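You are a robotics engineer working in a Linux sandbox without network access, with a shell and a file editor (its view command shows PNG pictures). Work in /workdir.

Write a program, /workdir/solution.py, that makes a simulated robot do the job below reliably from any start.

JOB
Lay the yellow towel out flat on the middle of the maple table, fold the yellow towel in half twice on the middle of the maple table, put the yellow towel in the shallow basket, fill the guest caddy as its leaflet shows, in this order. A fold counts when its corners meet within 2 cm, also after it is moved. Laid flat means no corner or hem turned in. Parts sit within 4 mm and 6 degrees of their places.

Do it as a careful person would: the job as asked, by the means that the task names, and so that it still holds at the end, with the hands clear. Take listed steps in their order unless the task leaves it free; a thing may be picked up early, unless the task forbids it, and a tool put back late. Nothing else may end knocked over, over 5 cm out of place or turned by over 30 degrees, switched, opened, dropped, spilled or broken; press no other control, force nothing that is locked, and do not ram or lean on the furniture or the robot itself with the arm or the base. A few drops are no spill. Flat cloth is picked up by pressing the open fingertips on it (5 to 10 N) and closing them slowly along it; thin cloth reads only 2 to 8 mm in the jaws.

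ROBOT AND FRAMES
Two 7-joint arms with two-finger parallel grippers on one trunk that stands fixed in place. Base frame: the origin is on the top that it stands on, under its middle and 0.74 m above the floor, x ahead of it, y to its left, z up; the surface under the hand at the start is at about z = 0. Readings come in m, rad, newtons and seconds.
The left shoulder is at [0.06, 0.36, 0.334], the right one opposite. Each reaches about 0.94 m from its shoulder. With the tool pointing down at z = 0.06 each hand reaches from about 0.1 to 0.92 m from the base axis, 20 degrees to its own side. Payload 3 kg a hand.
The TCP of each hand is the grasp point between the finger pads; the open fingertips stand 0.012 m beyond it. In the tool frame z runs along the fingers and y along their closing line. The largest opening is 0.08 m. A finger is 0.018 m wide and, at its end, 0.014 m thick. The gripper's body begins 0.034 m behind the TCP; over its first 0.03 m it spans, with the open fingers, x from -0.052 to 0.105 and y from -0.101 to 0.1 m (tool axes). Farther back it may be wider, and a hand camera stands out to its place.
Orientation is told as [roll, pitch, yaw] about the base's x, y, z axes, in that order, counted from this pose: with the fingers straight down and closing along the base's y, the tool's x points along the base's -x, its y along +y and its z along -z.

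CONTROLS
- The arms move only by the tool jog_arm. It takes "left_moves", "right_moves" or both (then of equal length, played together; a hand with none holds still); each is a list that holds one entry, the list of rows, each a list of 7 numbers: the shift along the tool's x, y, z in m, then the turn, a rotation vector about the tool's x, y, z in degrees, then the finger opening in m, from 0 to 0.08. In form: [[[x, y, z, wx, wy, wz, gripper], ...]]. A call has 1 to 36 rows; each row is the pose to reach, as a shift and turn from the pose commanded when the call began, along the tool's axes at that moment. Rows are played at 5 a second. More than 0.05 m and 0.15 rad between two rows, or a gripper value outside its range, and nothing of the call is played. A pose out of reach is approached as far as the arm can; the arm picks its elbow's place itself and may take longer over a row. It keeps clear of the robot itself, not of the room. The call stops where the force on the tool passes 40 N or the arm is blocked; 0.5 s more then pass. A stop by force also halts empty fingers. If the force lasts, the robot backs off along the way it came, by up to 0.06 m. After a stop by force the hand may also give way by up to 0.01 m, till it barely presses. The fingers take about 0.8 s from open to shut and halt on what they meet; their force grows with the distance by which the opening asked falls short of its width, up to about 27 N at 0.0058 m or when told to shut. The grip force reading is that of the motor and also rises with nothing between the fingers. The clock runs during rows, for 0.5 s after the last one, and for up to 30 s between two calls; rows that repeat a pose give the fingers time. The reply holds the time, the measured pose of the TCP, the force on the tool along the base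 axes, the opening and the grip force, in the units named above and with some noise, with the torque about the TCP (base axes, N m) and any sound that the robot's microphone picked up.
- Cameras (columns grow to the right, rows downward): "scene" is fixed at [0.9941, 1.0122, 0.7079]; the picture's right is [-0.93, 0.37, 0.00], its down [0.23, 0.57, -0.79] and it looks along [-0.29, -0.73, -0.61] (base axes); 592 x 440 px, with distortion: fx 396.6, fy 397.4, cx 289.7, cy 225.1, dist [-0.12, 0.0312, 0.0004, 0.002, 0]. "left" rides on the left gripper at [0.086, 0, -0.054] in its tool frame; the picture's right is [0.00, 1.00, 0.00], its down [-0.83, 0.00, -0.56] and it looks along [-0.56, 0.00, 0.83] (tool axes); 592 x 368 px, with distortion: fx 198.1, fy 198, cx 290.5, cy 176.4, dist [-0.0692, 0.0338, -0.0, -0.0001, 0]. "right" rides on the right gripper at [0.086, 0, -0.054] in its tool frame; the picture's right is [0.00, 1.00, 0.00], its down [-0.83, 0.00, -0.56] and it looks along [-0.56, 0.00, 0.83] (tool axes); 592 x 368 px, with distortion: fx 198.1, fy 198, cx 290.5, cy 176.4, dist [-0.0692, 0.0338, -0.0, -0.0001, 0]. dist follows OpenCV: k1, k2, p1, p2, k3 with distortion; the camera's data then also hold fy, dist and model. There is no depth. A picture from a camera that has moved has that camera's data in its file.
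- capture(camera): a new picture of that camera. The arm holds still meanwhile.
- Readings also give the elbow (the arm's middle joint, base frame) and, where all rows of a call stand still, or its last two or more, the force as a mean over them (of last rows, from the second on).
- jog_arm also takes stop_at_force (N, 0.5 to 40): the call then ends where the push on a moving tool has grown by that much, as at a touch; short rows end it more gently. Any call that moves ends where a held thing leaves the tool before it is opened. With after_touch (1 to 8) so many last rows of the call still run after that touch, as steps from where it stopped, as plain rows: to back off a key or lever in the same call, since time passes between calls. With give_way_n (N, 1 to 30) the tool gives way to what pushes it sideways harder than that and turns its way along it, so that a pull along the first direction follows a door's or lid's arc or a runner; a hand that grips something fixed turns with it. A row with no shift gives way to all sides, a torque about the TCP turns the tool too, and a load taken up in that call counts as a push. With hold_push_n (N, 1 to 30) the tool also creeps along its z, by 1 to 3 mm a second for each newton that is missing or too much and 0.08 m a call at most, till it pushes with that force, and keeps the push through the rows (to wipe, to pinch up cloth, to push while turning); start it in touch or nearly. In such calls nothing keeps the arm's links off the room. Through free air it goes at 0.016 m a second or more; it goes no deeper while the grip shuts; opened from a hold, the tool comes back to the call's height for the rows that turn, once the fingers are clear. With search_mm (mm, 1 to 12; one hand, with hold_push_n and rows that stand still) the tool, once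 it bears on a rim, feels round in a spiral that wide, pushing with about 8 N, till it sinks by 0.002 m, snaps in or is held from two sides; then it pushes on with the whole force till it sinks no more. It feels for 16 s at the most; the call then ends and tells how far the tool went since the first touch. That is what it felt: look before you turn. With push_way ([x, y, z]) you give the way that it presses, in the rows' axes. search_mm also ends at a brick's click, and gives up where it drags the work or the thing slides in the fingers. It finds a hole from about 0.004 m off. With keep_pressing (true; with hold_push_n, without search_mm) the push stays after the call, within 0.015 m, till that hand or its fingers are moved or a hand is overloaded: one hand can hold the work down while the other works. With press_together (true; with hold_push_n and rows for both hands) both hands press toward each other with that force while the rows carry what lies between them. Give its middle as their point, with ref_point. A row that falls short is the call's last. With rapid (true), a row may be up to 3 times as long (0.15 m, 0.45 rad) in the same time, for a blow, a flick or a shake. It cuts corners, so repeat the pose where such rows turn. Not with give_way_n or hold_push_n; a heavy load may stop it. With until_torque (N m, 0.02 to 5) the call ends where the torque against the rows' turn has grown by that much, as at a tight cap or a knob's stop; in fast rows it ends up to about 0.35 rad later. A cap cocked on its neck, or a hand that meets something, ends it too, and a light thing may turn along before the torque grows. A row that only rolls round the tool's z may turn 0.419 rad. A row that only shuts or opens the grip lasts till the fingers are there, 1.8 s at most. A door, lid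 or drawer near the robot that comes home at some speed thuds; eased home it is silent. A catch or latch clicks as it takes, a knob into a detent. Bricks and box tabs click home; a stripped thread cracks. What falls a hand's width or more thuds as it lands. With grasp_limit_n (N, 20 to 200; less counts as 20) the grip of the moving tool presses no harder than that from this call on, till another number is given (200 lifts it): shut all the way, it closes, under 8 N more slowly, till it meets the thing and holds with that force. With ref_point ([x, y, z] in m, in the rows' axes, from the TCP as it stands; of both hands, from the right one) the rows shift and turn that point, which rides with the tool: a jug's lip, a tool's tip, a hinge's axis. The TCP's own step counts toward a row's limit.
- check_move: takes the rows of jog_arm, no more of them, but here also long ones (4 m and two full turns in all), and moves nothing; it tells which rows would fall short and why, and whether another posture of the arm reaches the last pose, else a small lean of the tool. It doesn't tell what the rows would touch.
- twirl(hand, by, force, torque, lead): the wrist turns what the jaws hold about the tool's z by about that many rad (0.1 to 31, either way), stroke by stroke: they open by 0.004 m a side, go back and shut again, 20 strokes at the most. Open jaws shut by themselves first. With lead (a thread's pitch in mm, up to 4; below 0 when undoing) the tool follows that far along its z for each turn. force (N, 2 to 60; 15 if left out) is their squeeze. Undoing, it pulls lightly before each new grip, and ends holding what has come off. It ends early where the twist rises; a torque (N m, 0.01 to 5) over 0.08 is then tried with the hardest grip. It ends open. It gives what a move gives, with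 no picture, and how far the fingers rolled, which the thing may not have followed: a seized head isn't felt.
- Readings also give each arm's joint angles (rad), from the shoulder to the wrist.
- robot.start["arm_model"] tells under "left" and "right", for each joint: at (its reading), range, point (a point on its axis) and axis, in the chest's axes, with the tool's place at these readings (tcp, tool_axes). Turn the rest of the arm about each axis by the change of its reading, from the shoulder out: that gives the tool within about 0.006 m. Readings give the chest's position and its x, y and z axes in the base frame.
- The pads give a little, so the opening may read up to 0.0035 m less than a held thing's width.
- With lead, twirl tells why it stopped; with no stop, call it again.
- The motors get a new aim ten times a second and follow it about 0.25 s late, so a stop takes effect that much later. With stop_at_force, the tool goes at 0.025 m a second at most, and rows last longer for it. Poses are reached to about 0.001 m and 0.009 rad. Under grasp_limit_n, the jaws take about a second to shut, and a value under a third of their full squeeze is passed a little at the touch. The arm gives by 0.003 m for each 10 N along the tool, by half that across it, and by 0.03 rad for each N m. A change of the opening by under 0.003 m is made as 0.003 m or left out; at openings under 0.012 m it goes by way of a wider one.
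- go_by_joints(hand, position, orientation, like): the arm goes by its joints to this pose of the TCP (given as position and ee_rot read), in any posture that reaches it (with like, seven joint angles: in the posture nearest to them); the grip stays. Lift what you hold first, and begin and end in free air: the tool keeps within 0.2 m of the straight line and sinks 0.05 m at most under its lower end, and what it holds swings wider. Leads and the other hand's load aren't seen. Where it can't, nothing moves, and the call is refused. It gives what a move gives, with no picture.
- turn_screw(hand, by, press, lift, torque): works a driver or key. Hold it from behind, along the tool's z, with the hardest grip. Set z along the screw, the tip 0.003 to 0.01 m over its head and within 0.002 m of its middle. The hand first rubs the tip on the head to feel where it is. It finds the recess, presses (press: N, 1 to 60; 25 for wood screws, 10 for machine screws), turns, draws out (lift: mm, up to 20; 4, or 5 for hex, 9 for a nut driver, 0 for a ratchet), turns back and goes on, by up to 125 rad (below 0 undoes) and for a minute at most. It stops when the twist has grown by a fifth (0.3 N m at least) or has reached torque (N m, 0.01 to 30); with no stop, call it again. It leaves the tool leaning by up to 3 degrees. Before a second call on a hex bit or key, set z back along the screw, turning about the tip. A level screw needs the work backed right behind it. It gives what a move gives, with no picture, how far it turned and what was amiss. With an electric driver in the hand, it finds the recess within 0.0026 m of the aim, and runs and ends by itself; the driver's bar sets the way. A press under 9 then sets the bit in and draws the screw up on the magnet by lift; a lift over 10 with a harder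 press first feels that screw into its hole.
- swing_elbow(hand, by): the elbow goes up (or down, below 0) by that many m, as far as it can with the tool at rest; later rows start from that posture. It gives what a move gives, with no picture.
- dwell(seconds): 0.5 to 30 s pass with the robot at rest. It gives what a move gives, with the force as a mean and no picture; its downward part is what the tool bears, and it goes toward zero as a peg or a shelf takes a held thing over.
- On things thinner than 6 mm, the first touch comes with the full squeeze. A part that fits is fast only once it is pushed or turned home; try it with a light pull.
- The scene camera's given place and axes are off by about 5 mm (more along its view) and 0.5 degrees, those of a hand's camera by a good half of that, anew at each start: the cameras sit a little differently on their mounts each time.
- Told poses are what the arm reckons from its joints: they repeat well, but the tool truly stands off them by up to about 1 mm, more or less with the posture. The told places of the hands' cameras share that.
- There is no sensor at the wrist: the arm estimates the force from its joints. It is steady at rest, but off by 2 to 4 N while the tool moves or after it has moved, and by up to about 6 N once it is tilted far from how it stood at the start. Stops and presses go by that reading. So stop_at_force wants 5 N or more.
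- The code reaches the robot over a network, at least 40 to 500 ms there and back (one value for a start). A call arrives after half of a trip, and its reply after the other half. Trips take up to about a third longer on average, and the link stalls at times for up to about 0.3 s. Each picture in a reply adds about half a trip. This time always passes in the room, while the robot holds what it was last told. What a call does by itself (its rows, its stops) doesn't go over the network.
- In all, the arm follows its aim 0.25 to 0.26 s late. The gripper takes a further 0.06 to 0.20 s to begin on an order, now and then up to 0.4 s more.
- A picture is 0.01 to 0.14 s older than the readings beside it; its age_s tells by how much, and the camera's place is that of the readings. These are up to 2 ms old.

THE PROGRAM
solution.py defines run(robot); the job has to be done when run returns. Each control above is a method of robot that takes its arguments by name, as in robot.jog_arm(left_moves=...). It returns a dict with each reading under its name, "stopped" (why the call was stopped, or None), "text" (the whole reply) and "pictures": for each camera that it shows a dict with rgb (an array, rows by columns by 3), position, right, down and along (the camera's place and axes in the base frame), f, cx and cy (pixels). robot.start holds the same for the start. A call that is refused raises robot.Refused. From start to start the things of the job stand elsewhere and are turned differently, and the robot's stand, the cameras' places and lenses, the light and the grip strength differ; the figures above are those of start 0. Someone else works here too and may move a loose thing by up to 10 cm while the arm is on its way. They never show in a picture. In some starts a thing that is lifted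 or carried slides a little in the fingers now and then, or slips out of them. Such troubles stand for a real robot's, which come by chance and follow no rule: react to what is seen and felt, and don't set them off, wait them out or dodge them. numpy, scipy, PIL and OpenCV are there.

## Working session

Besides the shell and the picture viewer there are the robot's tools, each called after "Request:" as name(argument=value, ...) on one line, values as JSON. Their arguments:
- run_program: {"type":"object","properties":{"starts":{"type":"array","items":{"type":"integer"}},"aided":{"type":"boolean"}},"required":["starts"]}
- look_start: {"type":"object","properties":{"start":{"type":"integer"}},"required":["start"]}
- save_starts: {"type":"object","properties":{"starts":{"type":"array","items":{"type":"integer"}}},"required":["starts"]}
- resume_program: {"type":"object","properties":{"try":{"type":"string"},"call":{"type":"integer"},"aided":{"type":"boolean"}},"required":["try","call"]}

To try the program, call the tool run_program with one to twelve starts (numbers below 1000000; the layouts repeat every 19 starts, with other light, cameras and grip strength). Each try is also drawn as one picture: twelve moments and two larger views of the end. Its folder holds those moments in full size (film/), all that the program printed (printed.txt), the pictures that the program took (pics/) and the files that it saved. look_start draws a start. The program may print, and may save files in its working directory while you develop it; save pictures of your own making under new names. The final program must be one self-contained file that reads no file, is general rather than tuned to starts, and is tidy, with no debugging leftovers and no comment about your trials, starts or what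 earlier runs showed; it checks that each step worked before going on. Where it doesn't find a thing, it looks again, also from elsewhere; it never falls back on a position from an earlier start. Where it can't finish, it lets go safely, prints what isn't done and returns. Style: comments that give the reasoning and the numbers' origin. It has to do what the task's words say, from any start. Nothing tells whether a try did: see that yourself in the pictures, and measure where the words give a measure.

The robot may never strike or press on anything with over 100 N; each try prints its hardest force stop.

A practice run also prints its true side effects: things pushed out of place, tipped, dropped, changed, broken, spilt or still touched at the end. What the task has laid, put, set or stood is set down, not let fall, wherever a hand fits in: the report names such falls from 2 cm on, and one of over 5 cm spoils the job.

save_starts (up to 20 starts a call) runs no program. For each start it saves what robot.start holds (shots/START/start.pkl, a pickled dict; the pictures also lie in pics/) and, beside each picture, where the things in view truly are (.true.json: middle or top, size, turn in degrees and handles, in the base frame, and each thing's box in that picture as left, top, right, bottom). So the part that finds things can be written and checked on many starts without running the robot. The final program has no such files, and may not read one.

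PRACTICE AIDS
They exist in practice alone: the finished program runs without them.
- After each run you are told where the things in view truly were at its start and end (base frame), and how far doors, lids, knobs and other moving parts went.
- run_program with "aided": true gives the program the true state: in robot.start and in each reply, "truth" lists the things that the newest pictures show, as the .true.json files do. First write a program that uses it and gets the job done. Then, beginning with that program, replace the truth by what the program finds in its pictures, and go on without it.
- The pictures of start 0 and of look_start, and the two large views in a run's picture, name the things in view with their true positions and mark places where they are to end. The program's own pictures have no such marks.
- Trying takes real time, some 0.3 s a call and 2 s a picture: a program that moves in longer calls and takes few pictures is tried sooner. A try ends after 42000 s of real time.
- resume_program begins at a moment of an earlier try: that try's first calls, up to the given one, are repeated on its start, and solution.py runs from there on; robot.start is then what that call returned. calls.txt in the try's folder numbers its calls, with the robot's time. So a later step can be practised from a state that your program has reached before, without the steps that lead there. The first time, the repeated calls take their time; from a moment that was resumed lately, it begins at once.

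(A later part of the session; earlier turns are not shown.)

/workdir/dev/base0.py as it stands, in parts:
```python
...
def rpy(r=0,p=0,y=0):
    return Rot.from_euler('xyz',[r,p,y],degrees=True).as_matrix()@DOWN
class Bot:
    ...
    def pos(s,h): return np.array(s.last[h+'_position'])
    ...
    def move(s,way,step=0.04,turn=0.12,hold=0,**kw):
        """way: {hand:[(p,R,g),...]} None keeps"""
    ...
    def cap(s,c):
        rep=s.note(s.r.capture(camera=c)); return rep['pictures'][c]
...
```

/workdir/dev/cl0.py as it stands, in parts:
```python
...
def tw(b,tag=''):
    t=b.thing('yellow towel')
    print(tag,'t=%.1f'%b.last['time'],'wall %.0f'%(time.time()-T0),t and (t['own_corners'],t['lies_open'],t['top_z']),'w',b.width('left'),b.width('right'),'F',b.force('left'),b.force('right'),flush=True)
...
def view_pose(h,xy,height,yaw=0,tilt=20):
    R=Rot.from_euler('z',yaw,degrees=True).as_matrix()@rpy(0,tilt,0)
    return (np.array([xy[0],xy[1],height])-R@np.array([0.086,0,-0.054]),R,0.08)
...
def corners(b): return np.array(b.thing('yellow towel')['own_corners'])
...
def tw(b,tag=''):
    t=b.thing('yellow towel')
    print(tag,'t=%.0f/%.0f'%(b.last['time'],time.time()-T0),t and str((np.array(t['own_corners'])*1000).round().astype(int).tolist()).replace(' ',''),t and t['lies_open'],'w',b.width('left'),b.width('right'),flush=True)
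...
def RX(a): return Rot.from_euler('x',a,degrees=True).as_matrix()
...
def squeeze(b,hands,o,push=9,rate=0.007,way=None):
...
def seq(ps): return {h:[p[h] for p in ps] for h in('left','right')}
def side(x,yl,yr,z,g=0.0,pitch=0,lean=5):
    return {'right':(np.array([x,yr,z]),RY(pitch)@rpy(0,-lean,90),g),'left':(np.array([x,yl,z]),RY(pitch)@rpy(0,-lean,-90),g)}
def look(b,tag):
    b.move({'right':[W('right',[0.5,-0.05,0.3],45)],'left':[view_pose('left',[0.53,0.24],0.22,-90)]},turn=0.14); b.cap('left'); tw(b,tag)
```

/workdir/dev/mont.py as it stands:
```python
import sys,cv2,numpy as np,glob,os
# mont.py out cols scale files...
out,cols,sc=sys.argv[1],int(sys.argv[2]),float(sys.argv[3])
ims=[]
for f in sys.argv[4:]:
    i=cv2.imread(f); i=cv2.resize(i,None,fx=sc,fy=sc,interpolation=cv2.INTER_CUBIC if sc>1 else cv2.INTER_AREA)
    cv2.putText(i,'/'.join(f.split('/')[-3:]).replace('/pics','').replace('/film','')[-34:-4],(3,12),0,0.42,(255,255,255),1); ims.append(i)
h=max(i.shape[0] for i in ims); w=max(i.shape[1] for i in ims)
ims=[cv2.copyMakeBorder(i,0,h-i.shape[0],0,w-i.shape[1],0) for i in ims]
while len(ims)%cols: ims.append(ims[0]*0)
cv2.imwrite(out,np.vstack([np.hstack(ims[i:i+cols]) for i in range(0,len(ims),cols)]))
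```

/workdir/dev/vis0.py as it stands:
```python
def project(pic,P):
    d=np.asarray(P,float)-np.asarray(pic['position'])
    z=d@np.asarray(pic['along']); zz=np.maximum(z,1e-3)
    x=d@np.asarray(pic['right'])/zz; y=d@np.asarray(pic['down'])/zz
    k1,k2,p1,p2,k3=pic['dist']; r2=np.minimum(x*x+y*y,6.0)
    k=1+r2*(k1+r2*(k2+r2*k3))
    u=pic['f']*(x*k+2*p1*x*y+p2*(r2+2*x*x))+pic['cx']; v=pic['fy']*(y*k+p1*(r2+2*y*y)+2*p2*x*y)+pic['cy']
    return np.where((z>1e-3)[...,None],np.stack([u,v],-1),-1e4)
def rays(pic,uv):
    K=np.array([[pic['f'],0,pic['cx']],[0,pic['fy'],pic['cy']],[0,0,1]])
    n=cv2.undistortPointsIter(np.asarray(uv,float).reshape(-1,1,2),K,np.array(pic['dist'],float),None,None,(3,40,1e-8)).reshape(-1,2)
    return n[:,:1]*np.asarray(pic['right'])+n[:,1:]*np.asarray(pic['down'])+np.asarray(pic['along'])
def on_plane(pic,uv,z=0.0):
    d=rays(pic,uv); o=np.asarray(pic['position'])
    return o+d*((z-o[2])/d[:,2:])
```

Request:
resume_program(try="023_start11", call=74, aided=true)

```text
start 11: the program ran to its end; ended at 214 s after 38 calls; force stops 0; side effects: none; picture: runs/028_start11/film.png
truly, at the start (base frame, m): yellow towel middle [0.537, 0.279, 0.022], its own corners [[0.521, 0.218, 0.003], [0.447, 0.337, 0.004], [0.51, 0.342, 0.041], [0.593, 0.185, 0.003]], 29% lying open; middle of the maple table top [0.46, 0.28, 0.0], turned 90.0 degrees; towel basket top [0.489, 0.637, 0.008], turned 93.0 degrees; bamboo guest caddy middle [0.644, -0.125, 0.008], turned 87.0 degrees; mini shampoo middle [0.403, -0.013, 0.043], turned 95.0 degrees; mini lotion middle [0.418, -0.168, 0.043], turned 95.0 degrees; mini body wash middle [0.408, -0.062, 0.043], turned 95.0 degrees; votive candle middle [0.413, -0.115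, 0.025], turned 95.0 degrees; round guest dish middle [0.474, -0.02, 0.015], turned 95.0 degrees; guest cup middle [0.486, -0.149, 0.039], turned 95.0 degrees; round guest soap middle [0.482, -0.086, 0.015], turned 95.0 degrees; gray toiletry tray middle [0.447, -0.087, 0.007], turned 95.0 degrees; shallow basket middle [0.489, 0.637, 0.023], turned 93.0 degrees
truly, at the end (base frame, m): yellow towel middle [0.482, 0.646, 0.022], its own corners [[0.405, 0.559, 0.011], [0.402, 0.558, 0.017], [0.402, 0.554, 0.024], [0.434, 0.544, 0.031]], 25% lying open; middle of the maple table top [0.46, 0.28, 0.0], turned 90.0 degrees; towel basket top [0.489, 0.637, 0.008], turned 93.0 degrees; bamboo guest caddy middle [0.644, -0.125, 0.008], turned 87.0 degrees; mini shampoo middle [0.403, -0.013, 0.043], turned 95.0 degrees; mini lotion middle [0.418, -0.168, 0.043], turned 95.0 degrees; mini body wash middle [0.408, -0.062, 0.043], turned 95.0 degrees; votive candle middle [0.413, -0.115, 0.025], turned 95.0 degrees; round guest dish middle [0.474, -0.02, 0.015], turned 95.0 degrees; guest cup middle [0.486, -0.149, 0.039], turned 95.0 degrees; round guest soap middle [0.482, -0.086, 0.015], turned 95.0 degrees; shallow basket middle [0.489, 0.637, 0.023], turned 93.0 degrees; gray toiletry tray middle [0.447, -0.087, 0.007], turned 95.0 degrees; guest caddy leaflet middle [0.215, 0.01, 0.133], turned 98.0 degrees; small towel tub middle [0.321, 0.912, 0.023], turned 83.0 degrees; red t-shirt middle [0.347, -0.361, 0.036], its own corners (two of the hem, then the upper outer ends) [[0.426, -0.357, 0.005], [0.354, -0.365, 0.005], [0.298, -0.263, 0.005], [0.402, -0.438, 0.005]], the middle of its top edge [0.263, -0.338, 0.009], 20% lying open
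  closed 7.2s [0.6475 0.3425 0.0172 8.8    0.0067 0.6486 0.1772 0.0199 8.6    0.0078]
pinch t=182/103 [[416,158,5],[415,154,11],[656,157,7],[664,166,2]] 0.46 w 0.0067 0.0078
top t=184/133 [[415,158,5],[415,154,11],[555,156,90],[557,170,73]] 0.29 w 0.0067 0.0078
over t=187/166 [[415,158,5],[414,154,11],[488,155,37],[493,168,22]] 0.27 w 0.0067 0.0078
open t=188/185 [[415,158,5],[414,154,11],[493,151,37],[501,162,28]] 0.27 w 0.0303 0.03
plough t=190/203 [[415,158,3],[414,154,9],[413,151,17],[464,165,39]] 0.27 w 0.0303 0.03
fold2? t=195/226 [[415,158,3],[414,154,9],[413,151,17],[436,158,33]] 0.27 w 0.0799 0.05
  closed 5.5s [ 0.0214 10.5     0.0115]
pinch t=204/299 [[414,184,3],[412,181,9],[411,178,17],[435,183,33]] 0.24 w 0.0115 0.05
rim t=208/353 [[409,451,3],[407,448,8],[406,444,13],[429,440,20]] 0.22 w 0.0115 0.05
in t=211/403 [[406,565,11],[404,564,17],[404,560,24],[435,551,32]] 0.24 w 0.0115 0.05
end t=214/430 [[405,559,11],[402,558,17],[402,554,24],[434,544,31]] 0.25 w 0.0799 0.05
```

```bash
cd /workdir; d=$(ls -d runs/028*); python3 dev/mont.py v/a.png 4 0.65 $d/pics/*right.png $(ls $d/pics/*left.png | tail -6)
```

```text
(no output)
```

View /workdir/v/a.png

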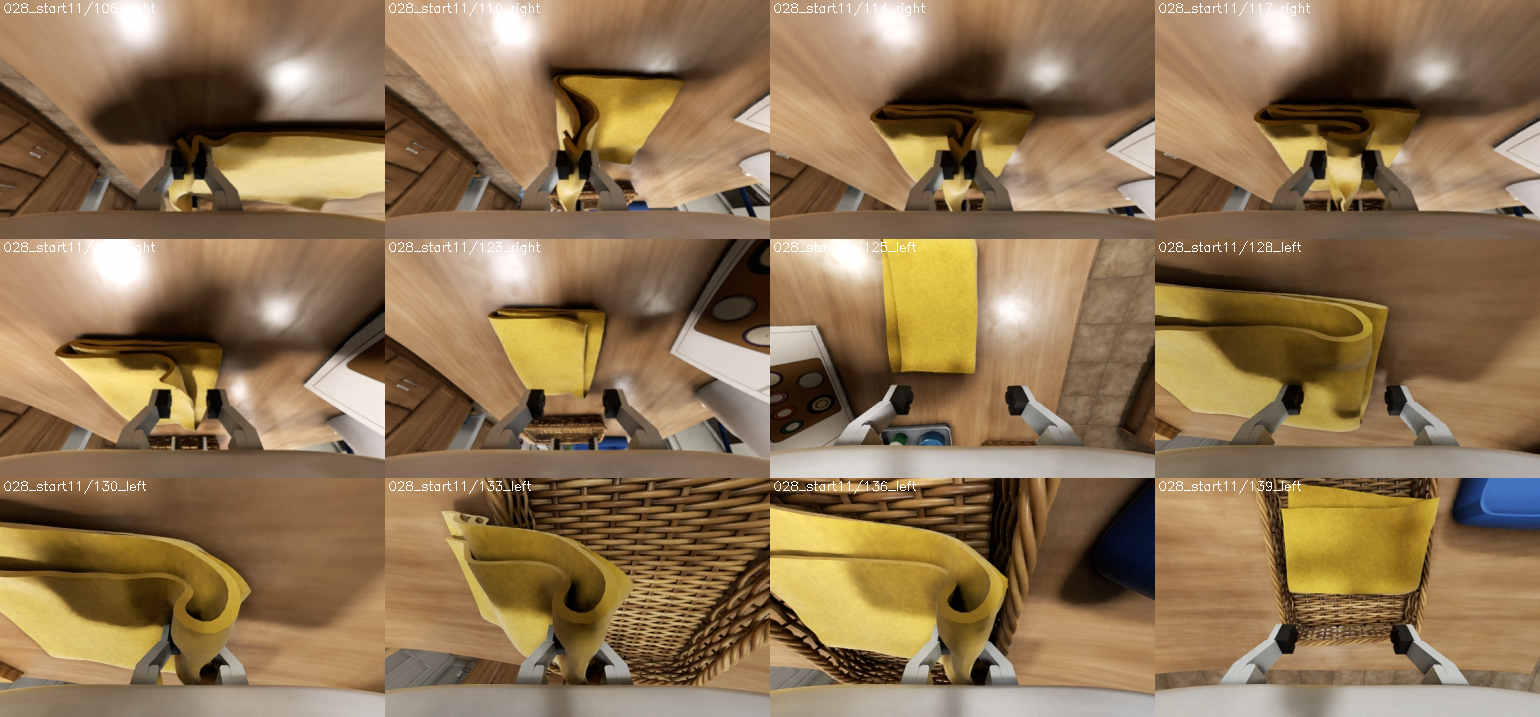

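```bash
cd /workdir; cat > dev/e23.py <<'E'
def run2(robot):
    b=Bot(robot); yl=b.pos('left')[1]-0.02; yr=b.pos('right')[1]-0.02; ln=18
    for k,prof in enumerate([[(0.745,0.155,25),(0.745,0.10,25),(0.70,0.05,22),(0.64,0.034,20),(0.57,0.034,15)],
                             [(0.745,0.155,25),(0.745,0.11,25),(0.68,0.085,25),(0.62,0.06,25),(0.57,0.036,20)]]):
        b.move(seq([side(0.58,yl,yr,0.16,0,-10,ln),side(0.745,yl,yr,0.16,0,-25,ln)]),hold=2,turn=0.14); tw(b,'hang')
        b.move(seq([side(x,yl,yr,z,0,-r,ln if z>0.07 else 10) for x,z,r in prof[:3]]),step=0.025,turn=0.14); b.cap('right'); tw(b,'edge'); print(b.last['left_joint angles'],b.last['right_joint angles'])
        b.move(seq([side(x,yl,yr,z,0,-r,10) for x,z,r in prof[3:]]),step=0.025,turn=0.14); b.cap('right'); tw(b,'lay2')
    b.move(seq([side(0.57,yl,yr,0.036,0.045,-15),side(0.56,yl,yr,0.10,0.045,0)]),turn=0.14); b.cap('right'); tw(b,'open'); look(b,'fold2?')
E
cat dev/base0.py dev/vis0.py dev/cl0.py dev/e23.py > solution.py
```

```text
(no output)
```

Request:
resume_program(try="024_start11", call=85, aided=true)

```text
start 11: the program ran to its end; ended at 208 s after 22 calls; force stops 0; side effects: none; picture: runs/029_start11/film.png
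truly, at the start (base frame, m): yellow towel middle [0.537, 0.279, 0.022], its own corners [[0.521, 0.218, 0.003], [0.447, 0.337, 0.004], [0.51, 0.342, 0.041], [0.593, 0.185, 0.003]], 29% lying open; middle of the maple table top [0.46, 0.28, 0.0], turned 90.0 degrees; towel basket top [0.489, 0.637, 0.008], turned 93.0 degrees; bamboo guest caddy middle [0.644, -0.125, 0.008], turned 87.0 degrees; mini shampoo middle [0.403, -0.013, 0.043], turned 95.0 degrees; mini lotion middle [0.418, -0.168, 0.043], turned 95.0 degrees; mini body wash middle [0.408, -0.062, 0.043], turned 95.0 degrees; votive candle middle [0.413, -0.115, 0.025], turned 95.0 degrees; round guest dish middle [0.474, -0.02, 0.015], turned 95.0 degrees; guest cup middle [0.486, -0.149, 0.039], turned 95.0 degrees; round guest soap middle [0.482, -0.086, 0.015], turned 95.0 degrees; gray toiletry tray middle [0.447, -0.087, 0.007], turned 95.0 degrees; shallow basket middle [0.489, 0.637, 0.023], turned 93.0 degrees
truly, at the end (base frame, m): yellow towel middle [0.622, 0.23, 0.014], its own corners [[0.691, 0.132, 0.003], [0.679, 0.148, 0.003], [0.686, 0.131, 0.02], [0.696, 0.135, 0.014]], 26% lying open; middle of the maple table top [0.46, 0.28, 0.0], turned 90.0 degrees; towel basket top [0.489, 0.637, 0.008], turned 93.0 degrees; bamboo guest caddy middle [0.644, -0.125, 0.008], turned 87.0 degrees; mini shampoo middle [0.403, -0.013, 0.043], turned 95.0 degrees; mini lotion middle [0.418, -0.168, 0.043], turned 95.0 degrees; mini body wash middle [0.408, -0.062, 0.043], turned 95.0 degrees; votive candle middle [0.413, -0.115, 0.025], turned 95.0 degrees; round guest dish middle [0.474, -0.02, 0.015], turned 95.0 degrees; guest cup middle [0.486, -0.149, 0.039], turned 95.0 degrees; round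 guest soap middle [0.482, -0.086, 0.015], turned 95.0 degrees; gray toiletry tray middle [0.447, -0.087, 0.007], turned 95.0 degrees; guest caddy leaflet middle [0.215, 0.01, 0.133], turned 98.0 degrees; red t-shirt middle [0.347, -0.361, 0.036], its own corners (two of the hem, then the upper outer ends) [[0.426, -0.357, 0.005], [0.354, -0.365, 0.005], [0.298, -0.263, 0.005], [0.402, -0.438, 0.005]], the middle of its top edge [0.263, -0.338, 0.009], 20% lying open; small wash tub middle [0.35, -0.352, 0.023], turned 90.0 degrees
hang t=190/39 [[754,139,21],[734,139,32],[785,138,38],[770,140,25]] 0.1 w 0.0078 0.0078
edge t=193/71 [[752,139,-57],[747,150,-52],[785,135,-33],[776,139,-52]] 0.18 w 0.0078 0.0078
[2.18, -1.112, -2.18, 1.936, -1.513, 0.482, -0.695] [0.888, 1.136, -0.283, 1.19, 0.223, 0.435, -0.972]
lay2 t=195/101 [[689,134,7],[680,144,3],[681,131,21],[691,136,16]] 0.23 w 0.0078 0.0078
hang t=198/134 [[768,139,21],[759,148,27],[788,137,37],[780,142,22]] 0.1 w 0.0074 0.0078
edge t=200/158 [[765,136,-21],[755,153,-16],[772,136,-4],[775,140,-16]] 0.18 w 0.0074 0.0078
[2.061, -1.075, -2.129, 2.054, -1.412, 0.356, -0.817] [0.827, 0.977, -0.145, 1.429, 0.267, 0.213, -1.112]
lay2 t=203/181 [[689,132,3],[677,149,3],[684,131,20],[694,135,13]] 0.23 w 0.0074 0.0078
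open t=205/200 [[691,132,3],[679,148,3],[686,131,20],[696,135,14]] 0.26 w 0.0455 0.0448
fold2? t=207/209 [[691,132,3],[679,148,3],[686,131,20],[696,135,14]] 0.26 w 0.0799 0.0448
```

```bash
cd /workdir; d=$(ls -d runs/029*); python3 dev/mont.py v/a.png 3 0.7 $d/pics/*right.png $d/pics/*left.png
```

```text
(no output)
```

View /workdir/v/a.png

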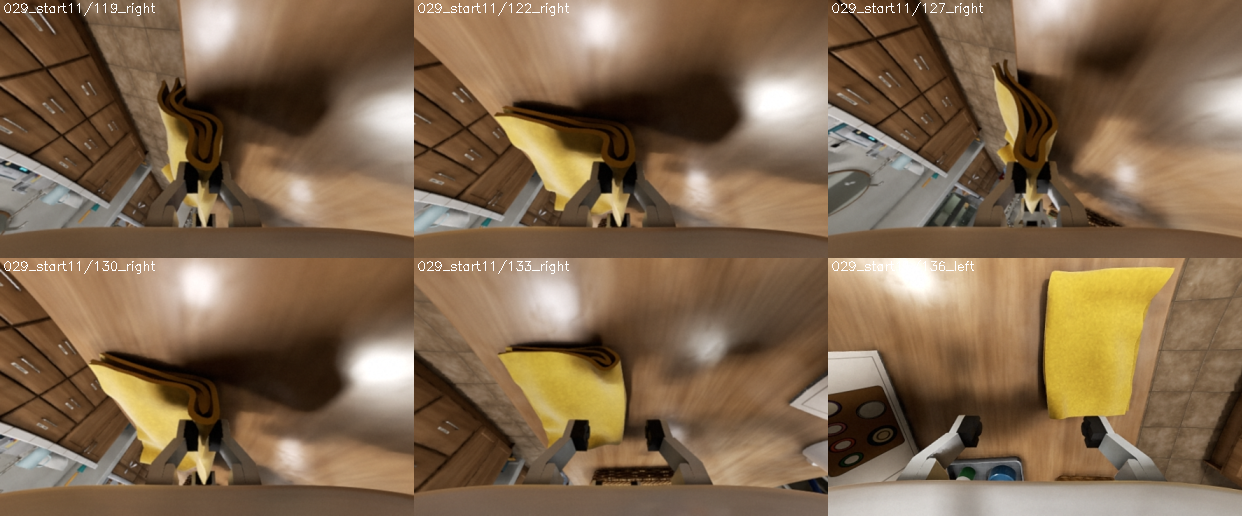

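```bash
cd /workdir; cat > dev/e24.py <<'E'
def run2(robot):
    b=Bot(robot); yl=b.pos('left')[1]-0.01; yr=b.pos('right')[1]-0.01; ln=10
    prof=[(0.745,0.155,25),(0.745,0.07,25),(0.70,0.04,20),(0.64,0.032,15),(0.53,0.032,10)]
    b.move(seq([side(0.58,yl,yr,0.16,0,-10,ln),side(0.745,yl,yr,0.16,0,-25,ln)]),hold=2,turn=0.14); tw(b,'hang')
    b.move(seq([side(x,yl,yr,z,0,-r,ln) for x,z,r in prof[:3]]),step=0.025,turn=0.14); tw(b,'edge'); print(b.last['right_elbow'])
    b.move(seq([side(x,yl,yr,z,0,-r,ln) for x,z,r in prof[3:]]),step=0.025,turn=0.14); b.cap('right'); b.cap('left'); tw(b,'lay2')
    b.move(seq([side(0.53,yl,yr,0.034,0.045,-10),side(0.52,yl,yr,0.10,0.045,0)]),turn=0.14); b.cap('right'); look(b,'fold2?')
    c=corners(b)[:,:2]; x=c[:,0].mean()-0.066; y=c[:,1].mean()+0.208-0.026; R=RX(-8)@rpy(0,0,0)
    b.move({'left':[([x,y,0.07],R,0.07),([x,y,0.035],R,0.07),([x,y,0.028],R,0.07)]},turn=0.14); b.cap('left')
    squeeze(b,('left',),0.07); b.cap('left'); tw(b,'pinch')
    b.move({'left':[([x,y+0.04,0.085],None,None),([0.49,0.58,0.085],None,None)]},step=0.025); b.cap('left'); tw(b,'rim')
    b.move({'left':[([0.49,0.66,0.085],None,None),([0.49,0.71,0.06],None,None),([0.49,0.715,0.04],None,None)]},step=0.02); tw(b,'in')
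    b.move({'left':[([0.49,0.70,0.04],None,0.045),([0.49,0.70,0.11],None,0.045),view_pose('left',[0.50,0.63],0.22)]},turn=0.14); b.cap('left'); tw(b,'end')
E
cat dev/base0.py dev/vis0.py dev/cl0.py dev/e24.py > solution.py
```

```text
(no output)
```

Request:
resume_program(try="024_start11", call=85, aided=true)

```text
start 11: the program ran to its end; ended at 219 s after 26 calls; force stops 0; side effects: none; picture: runs/030_start11/film.png
truly, at the start (base frame, m): yellow towel middle [0.537, 0.279, 0.022], its own corners [[0.521, 0.218, 0.003], [0.447, 0.337, 0.004], [0.51, 0.342, 0.041], [0.593, 0.185, 0.003]], 29% lying open; middle of the maple table top [0.46, 0.28, 0.0], turned 90.0 degrees; towel basket top [0.489, 0.637, 0.008], turned 93.0 degrees; bamboo guest caddy middle [0.644, -0.125, 0.008], turned 87.0 degrees; mini shampoo middle [0.403, -0.013, 0.043], turned 95.0 degrees; mini lotion middle [0.418, -0.168, 0.043], turned 95.0 degrees; mini body wash middle [0.408, -0.062, 0.043], turned 95.0 degrees; votive candle middle [0.413, -0.115, 0.025], turned 95.0 degrees; round guest dish middle [0.474, -0.02, 0.015], turned 95.0 degrees; guest cup middle [0.486, -0.149, 0.039], turned 95.0 degrees; round guest soap middle [0.482, -0.086, 0.015], turned 95.0 degrees; gray toiletry tray middle [0.447, -0.087, 0.007], turned 95.0 degrees; shallow basket middle [0.489, 0.637, 0.023], turned 93.0 degrees
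truly, at the end (base frame, m): yellow towel middle [0.487, 0.646, 0.022], its own corners [[0.555, 0.562, 0.011], [0.5, 0.531, 0.046], [0.551, 0.555, 0.024], [0.56, 0.559, 0.019]], 27% lying open; middle of the maple table top [0.46, 0.28, 0.0], turned 90.0 degrees; towel basket top [0.489, 0.637, 0.008], turned 93.0 degrees; bamboo guest caddy middle [0.644, -0.125, 0.008], turned 87.0 degrees; mini shampoo middle [0.403, -0.013, 0.043], turned 95.0 degrees; mini lotion middle [0.418, -0.168, 0.043], turned 95.0 degrees; mini body wash middle [0.408, -0.062, 0.043], turned 95.0 degrees; votive candle middle [0.413, -0.115, 0.025], turned 95.0 degrees; round guest dish middle [0.474, -0.02, 0.015], turned 95.0 degrees; guest cup middle [0.486, -0.149, 0.039], turned 95.0 degrees; round guest soap middle [0.482, -0.086, 0.015], turned 95.0 degrees; shallow basket middle [0.489, 0.637, 0.023], turned 93.0 degrees; gray toiletry tray middle [0.447, -0.087, 0.007], turned 95.0 degrees; guest caddy leaflet middle [0.215, 0.01, 0.133], turned 98.0 degrees; small towel tub middle [0.321, 0.912, 0.023], turned 83.0 degrees; red t-shirt middle [0.347, -0.361, 0.036], its own corners (two of the hem, then the upper outer ends) [[0.426, -0.357, 0.005], [0.354, -0.365, 0.005], [0.298, -0.263, 0.005], [0.402, -0.438, 0.005]], the middle of its top edge [0.263, -0.338, 0.009], 20% lying open
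hang t=190/29 [[754,146,20],[737,148,28],[778,143,39],[769,148,22]] 0.1 w 0.0078 0.0078
edge t=193/60 [[764,145,-58],[758,143,-53],[792,141,-29],[780,147,-51]] 0.18 w 0.0078 0.0078
[0.2879, -0.1301, 0.3779]
lay2 t=195/93 [[647,145,7],[634,142,3],[637,139,21],[648,146,17]] 0.24 w 0.0074 0.0078
fold2? t=201/120 [[648,145,7],[636,142,3],[641,139,21],[650,146,17]] 0.27 w 0.0795 0.0448
  closed 4.9s [0.0225 8.9    0.0092]
pinch t=209/202 [[649,167,7],[637,164,3],[641,165,22],[651,168,18]] 0.24 w 0.0092 0.0448
rim t=213/272 [[563,447,5],[549,439,3],[557,441,20],[565,446,14]] 0.21 w 0.0092 0.0448
in t=216/317 [[556,563,11],[500,530,46],[551,556,25],[560,561,19]] 0.26 w 0.0092 0.0448
end t=218/341 [[555,562,11],[500,531,46],[551,555,24],[560,559,19]] 0.27 w 0.0799 0.0448
```

```bash
cd /workdir; d=$(ls -d runs/030*); python3 dev/mont.py v/a.png 4 0.65 $d/pics/*right.png $d/pics/*left.png; grep -n capture $d/calls.txt | sed -n '38,46p' | tr '\n' ';'
```

```text
83:83 187.2 s capture;84:84 187.5 s capture;85:85 187.7 s capture;87:87 190.3 s capture;89:89 192.8 s capture;91:91 195.3 s capture;92:92 195.5 s capture;93:93 195.7 s capture;95:95 198.2 s capture;
```

View /workdir/v/a.png

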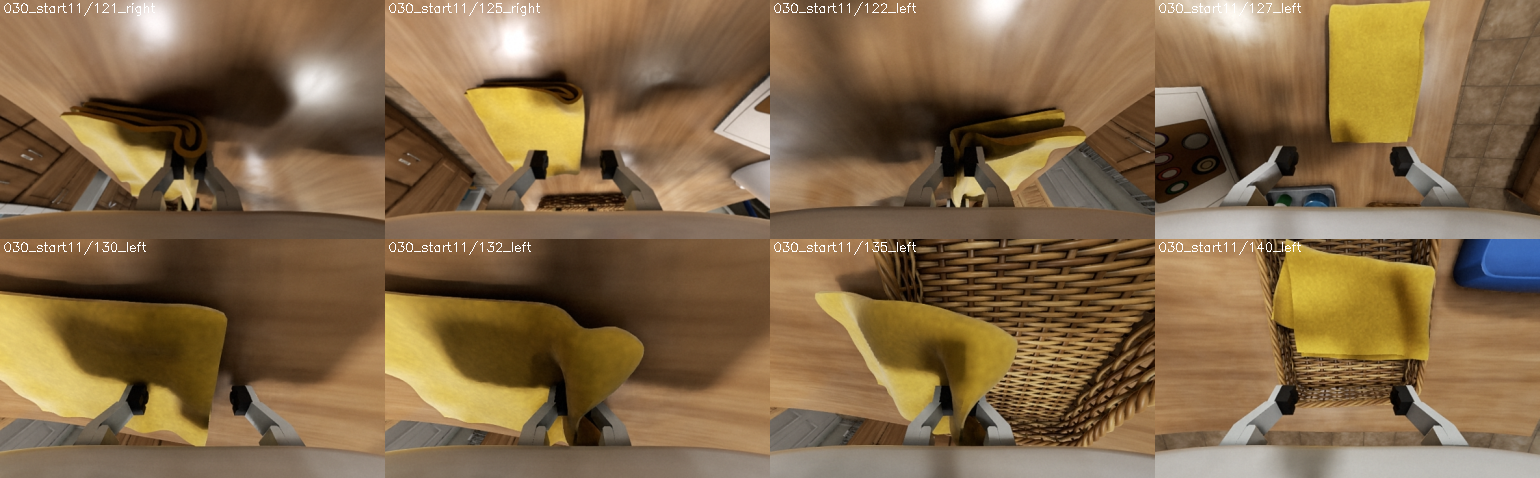

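```bash
cd /workdir; ls; ls runs | tail -30; cat dev/base0.py; cat dev/vis0.py
```

```text
dev
pics
runs
shots
solution.py
start0
v
006_start11
007_start11
008_start11
009_start11
009_start12
009_start18
009_start2
009_start3
009_start4
010_start11
011_start11
012_start11
013_start11
014_start11
015_start11
016_start11
017_start11
018_start11
019_start11
020_start11
021_start11
022_start11
023_start11
024_start11
025_start11
026_start11
027_start11
028_start11
029_start11
030_start11
import time, json, pickle
import numpy as np, cv2
from scipy.spatial.transform import Rotation as Rot, Slerp
np.set_printoptions(precision=4, suppress=True, linewidth=160)
DOWN = np.diag([-1.0, 1.0, -1.0])
def rpy(r=0,p=0,y=0):
    return Rot.from_euler('xyz',[r,p,y],degrees=True).as_matrix()@DOWN
class Bot:
    def __init__(s, robot):
        s.r=robot; s.last=robot.start; s.grip={h:robot.start[h+'_grip_width'] for h in('left','right')}
        for h in s.grip:
            if s.grip[h]<0.015: s.grip[h]=0.0
        s.truth=robot.start.get('truth')
    def note(s,rep):
        if 'left_position' in rep: s.last=rep
        if rep.get('truth'): s.truth=rep['truth']
        return rep
    def pos(s,h): return np.array(s.last[h+'_position'])
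    def rot(s,h): return Rot.from_euler('xyz',s.last[h+'_ee_rot']).as_matrix()@DOWN
    def force(s,h): return np.array(s.last[h+'_contact_force'])
    def width(s,h): return s.last[h+'_grip_width']
    def rows(s,h,poses):
        p0,R0=s.pos(h),s.rot(h)
        return [[*map(float,R0.T@(p-p0)),*map(float,np.degrees(Rot.from_matrix(R0.T@R).as_rotvec())),float(g)] for p,R,g in poses]
    def play(s,paths,**kw):
        n=len(next(iter(paths.values())))
        for i in range(0,n,36):
            rep=s.note(s.r.jog_arm(**{h+'_moves':[s.rows(h,p[i:i+36])] for h,p in paths.items()},**kw))
            for h,p in paths.items(): s.grip[h]=p[i:i+36][-1][2]
            if rep['stopped']: print('stopped',rep['stopped'][:70]); break
            if not kw and any(np.linalg.norm(s.pos(h)-p[i:i+36][-1][0])>0.012 for h,p in paths.items()): raise SystemError('short: '+rep['text'][:300])
        return rep
    def move(s,way,step=0.04,turn=0.12,hold=0,**kw):
        """way: {hand:[(p,R,g),...]} None keeps"""
        cur={h:(s.pos(h),s.rot(h),s.grip[h]) for h in way}; paths={h:[] for h in way}
        for k in range(len(next(iter(way.values())))):
            tg={}; n=1
            for h in way:
                w=list(way[h][k])+[None]*3
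                tg[h]=tuple(cur[h][i] if w[i] is None else (np.array(w[i],float) if i<2 else w[i]) for i in range(3))
                n=max(n,int(np.ceil(np.linalg.norm(tg[h][0]-cur[h][0])/step)),int(np.ceil(Rot.from_matrix(cur[h][1].T@tg[h][1]).magnitude()/turn)))
            for h in way:
                rv=Rot.from_matrix(cur[h][1].T@tg[h][1]).as_rotvec()
                for i in range(1,n+1):
                    t=i/n
                    paths[h].append((cur[h][0]+t*(tg[h][0]-cur[h][0]),cur[h][1]@Rot.from_rotvec(rv*t).as_matrix(),cur[h][2]+t*(tg[h][2]-cur[h][2])))
                cur[h]=tg[h]
        for h in way: paths[h]+=[paths[h][-1]]*hold
        return s.play(paths,**kw)
    def go(s,h,p=None,R=None,g=None,**kw): return s.move({h:[(p,R,g)]},**kw)
    def cap(s,c):
        rep=s.note(s.r.capture(camera=c)); return rep['pictures'][c]
    def thing(s,name):
        t=s.truth
        if isinstance(t,dict): t=t['things']
        for x in t:
            if x['name']==name: return x
def project(pic,P):
    d=np.asarray(P,float)-np.asarray(pic['position'])
    z=d@np.asarray(pic['along']); zz=np.maximum(z,1e-3)
    x=d@np.asarray(pic['right'])/zz; y=d@np.asarray(pic['down'])/zz
    k1,k2,p1,p2,k3=pic['dist']; r2=np.minimum(x*x+y*y,6.0)
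    k=1+r2*(k1+r2*(k2+r2*k3))
    u=pic['f']*(x*k+2*p1*x*y+p2*(r2+2*x*x))+pic['cx']; v=pic['fy']*(y*k+p1*(r2+2*y*y)+2*p2*x*y)+pic['cy']
    return np.where((z>1e-3)[...,None],np.stack([u,v],-1),-1e4)
def rays(pic,uv):
    K=np.array([[pic['f'],0,pic['cx']],[0,pic['fy'],pic['cy']],[0,0,1]])
    n=cv2.undistortPointsIter(np.asarray(uv,float).reshape(-1,1,2),K,np.array(pic['dist'],float),None,None,(3,40,1e-8)).reshape(-1,2)
    return n[:,:1]*np.asarray(pic['right'])+n[:,1:]*np.asarray(pic['down'])+np.asarray(pic['along'])
def on_plane(pic,uv,z=0.0):
    d=rays(pic,uv); o=np.asarray(pic['position'])
    return o+d*((z-o[2])/d[:,2:])
```

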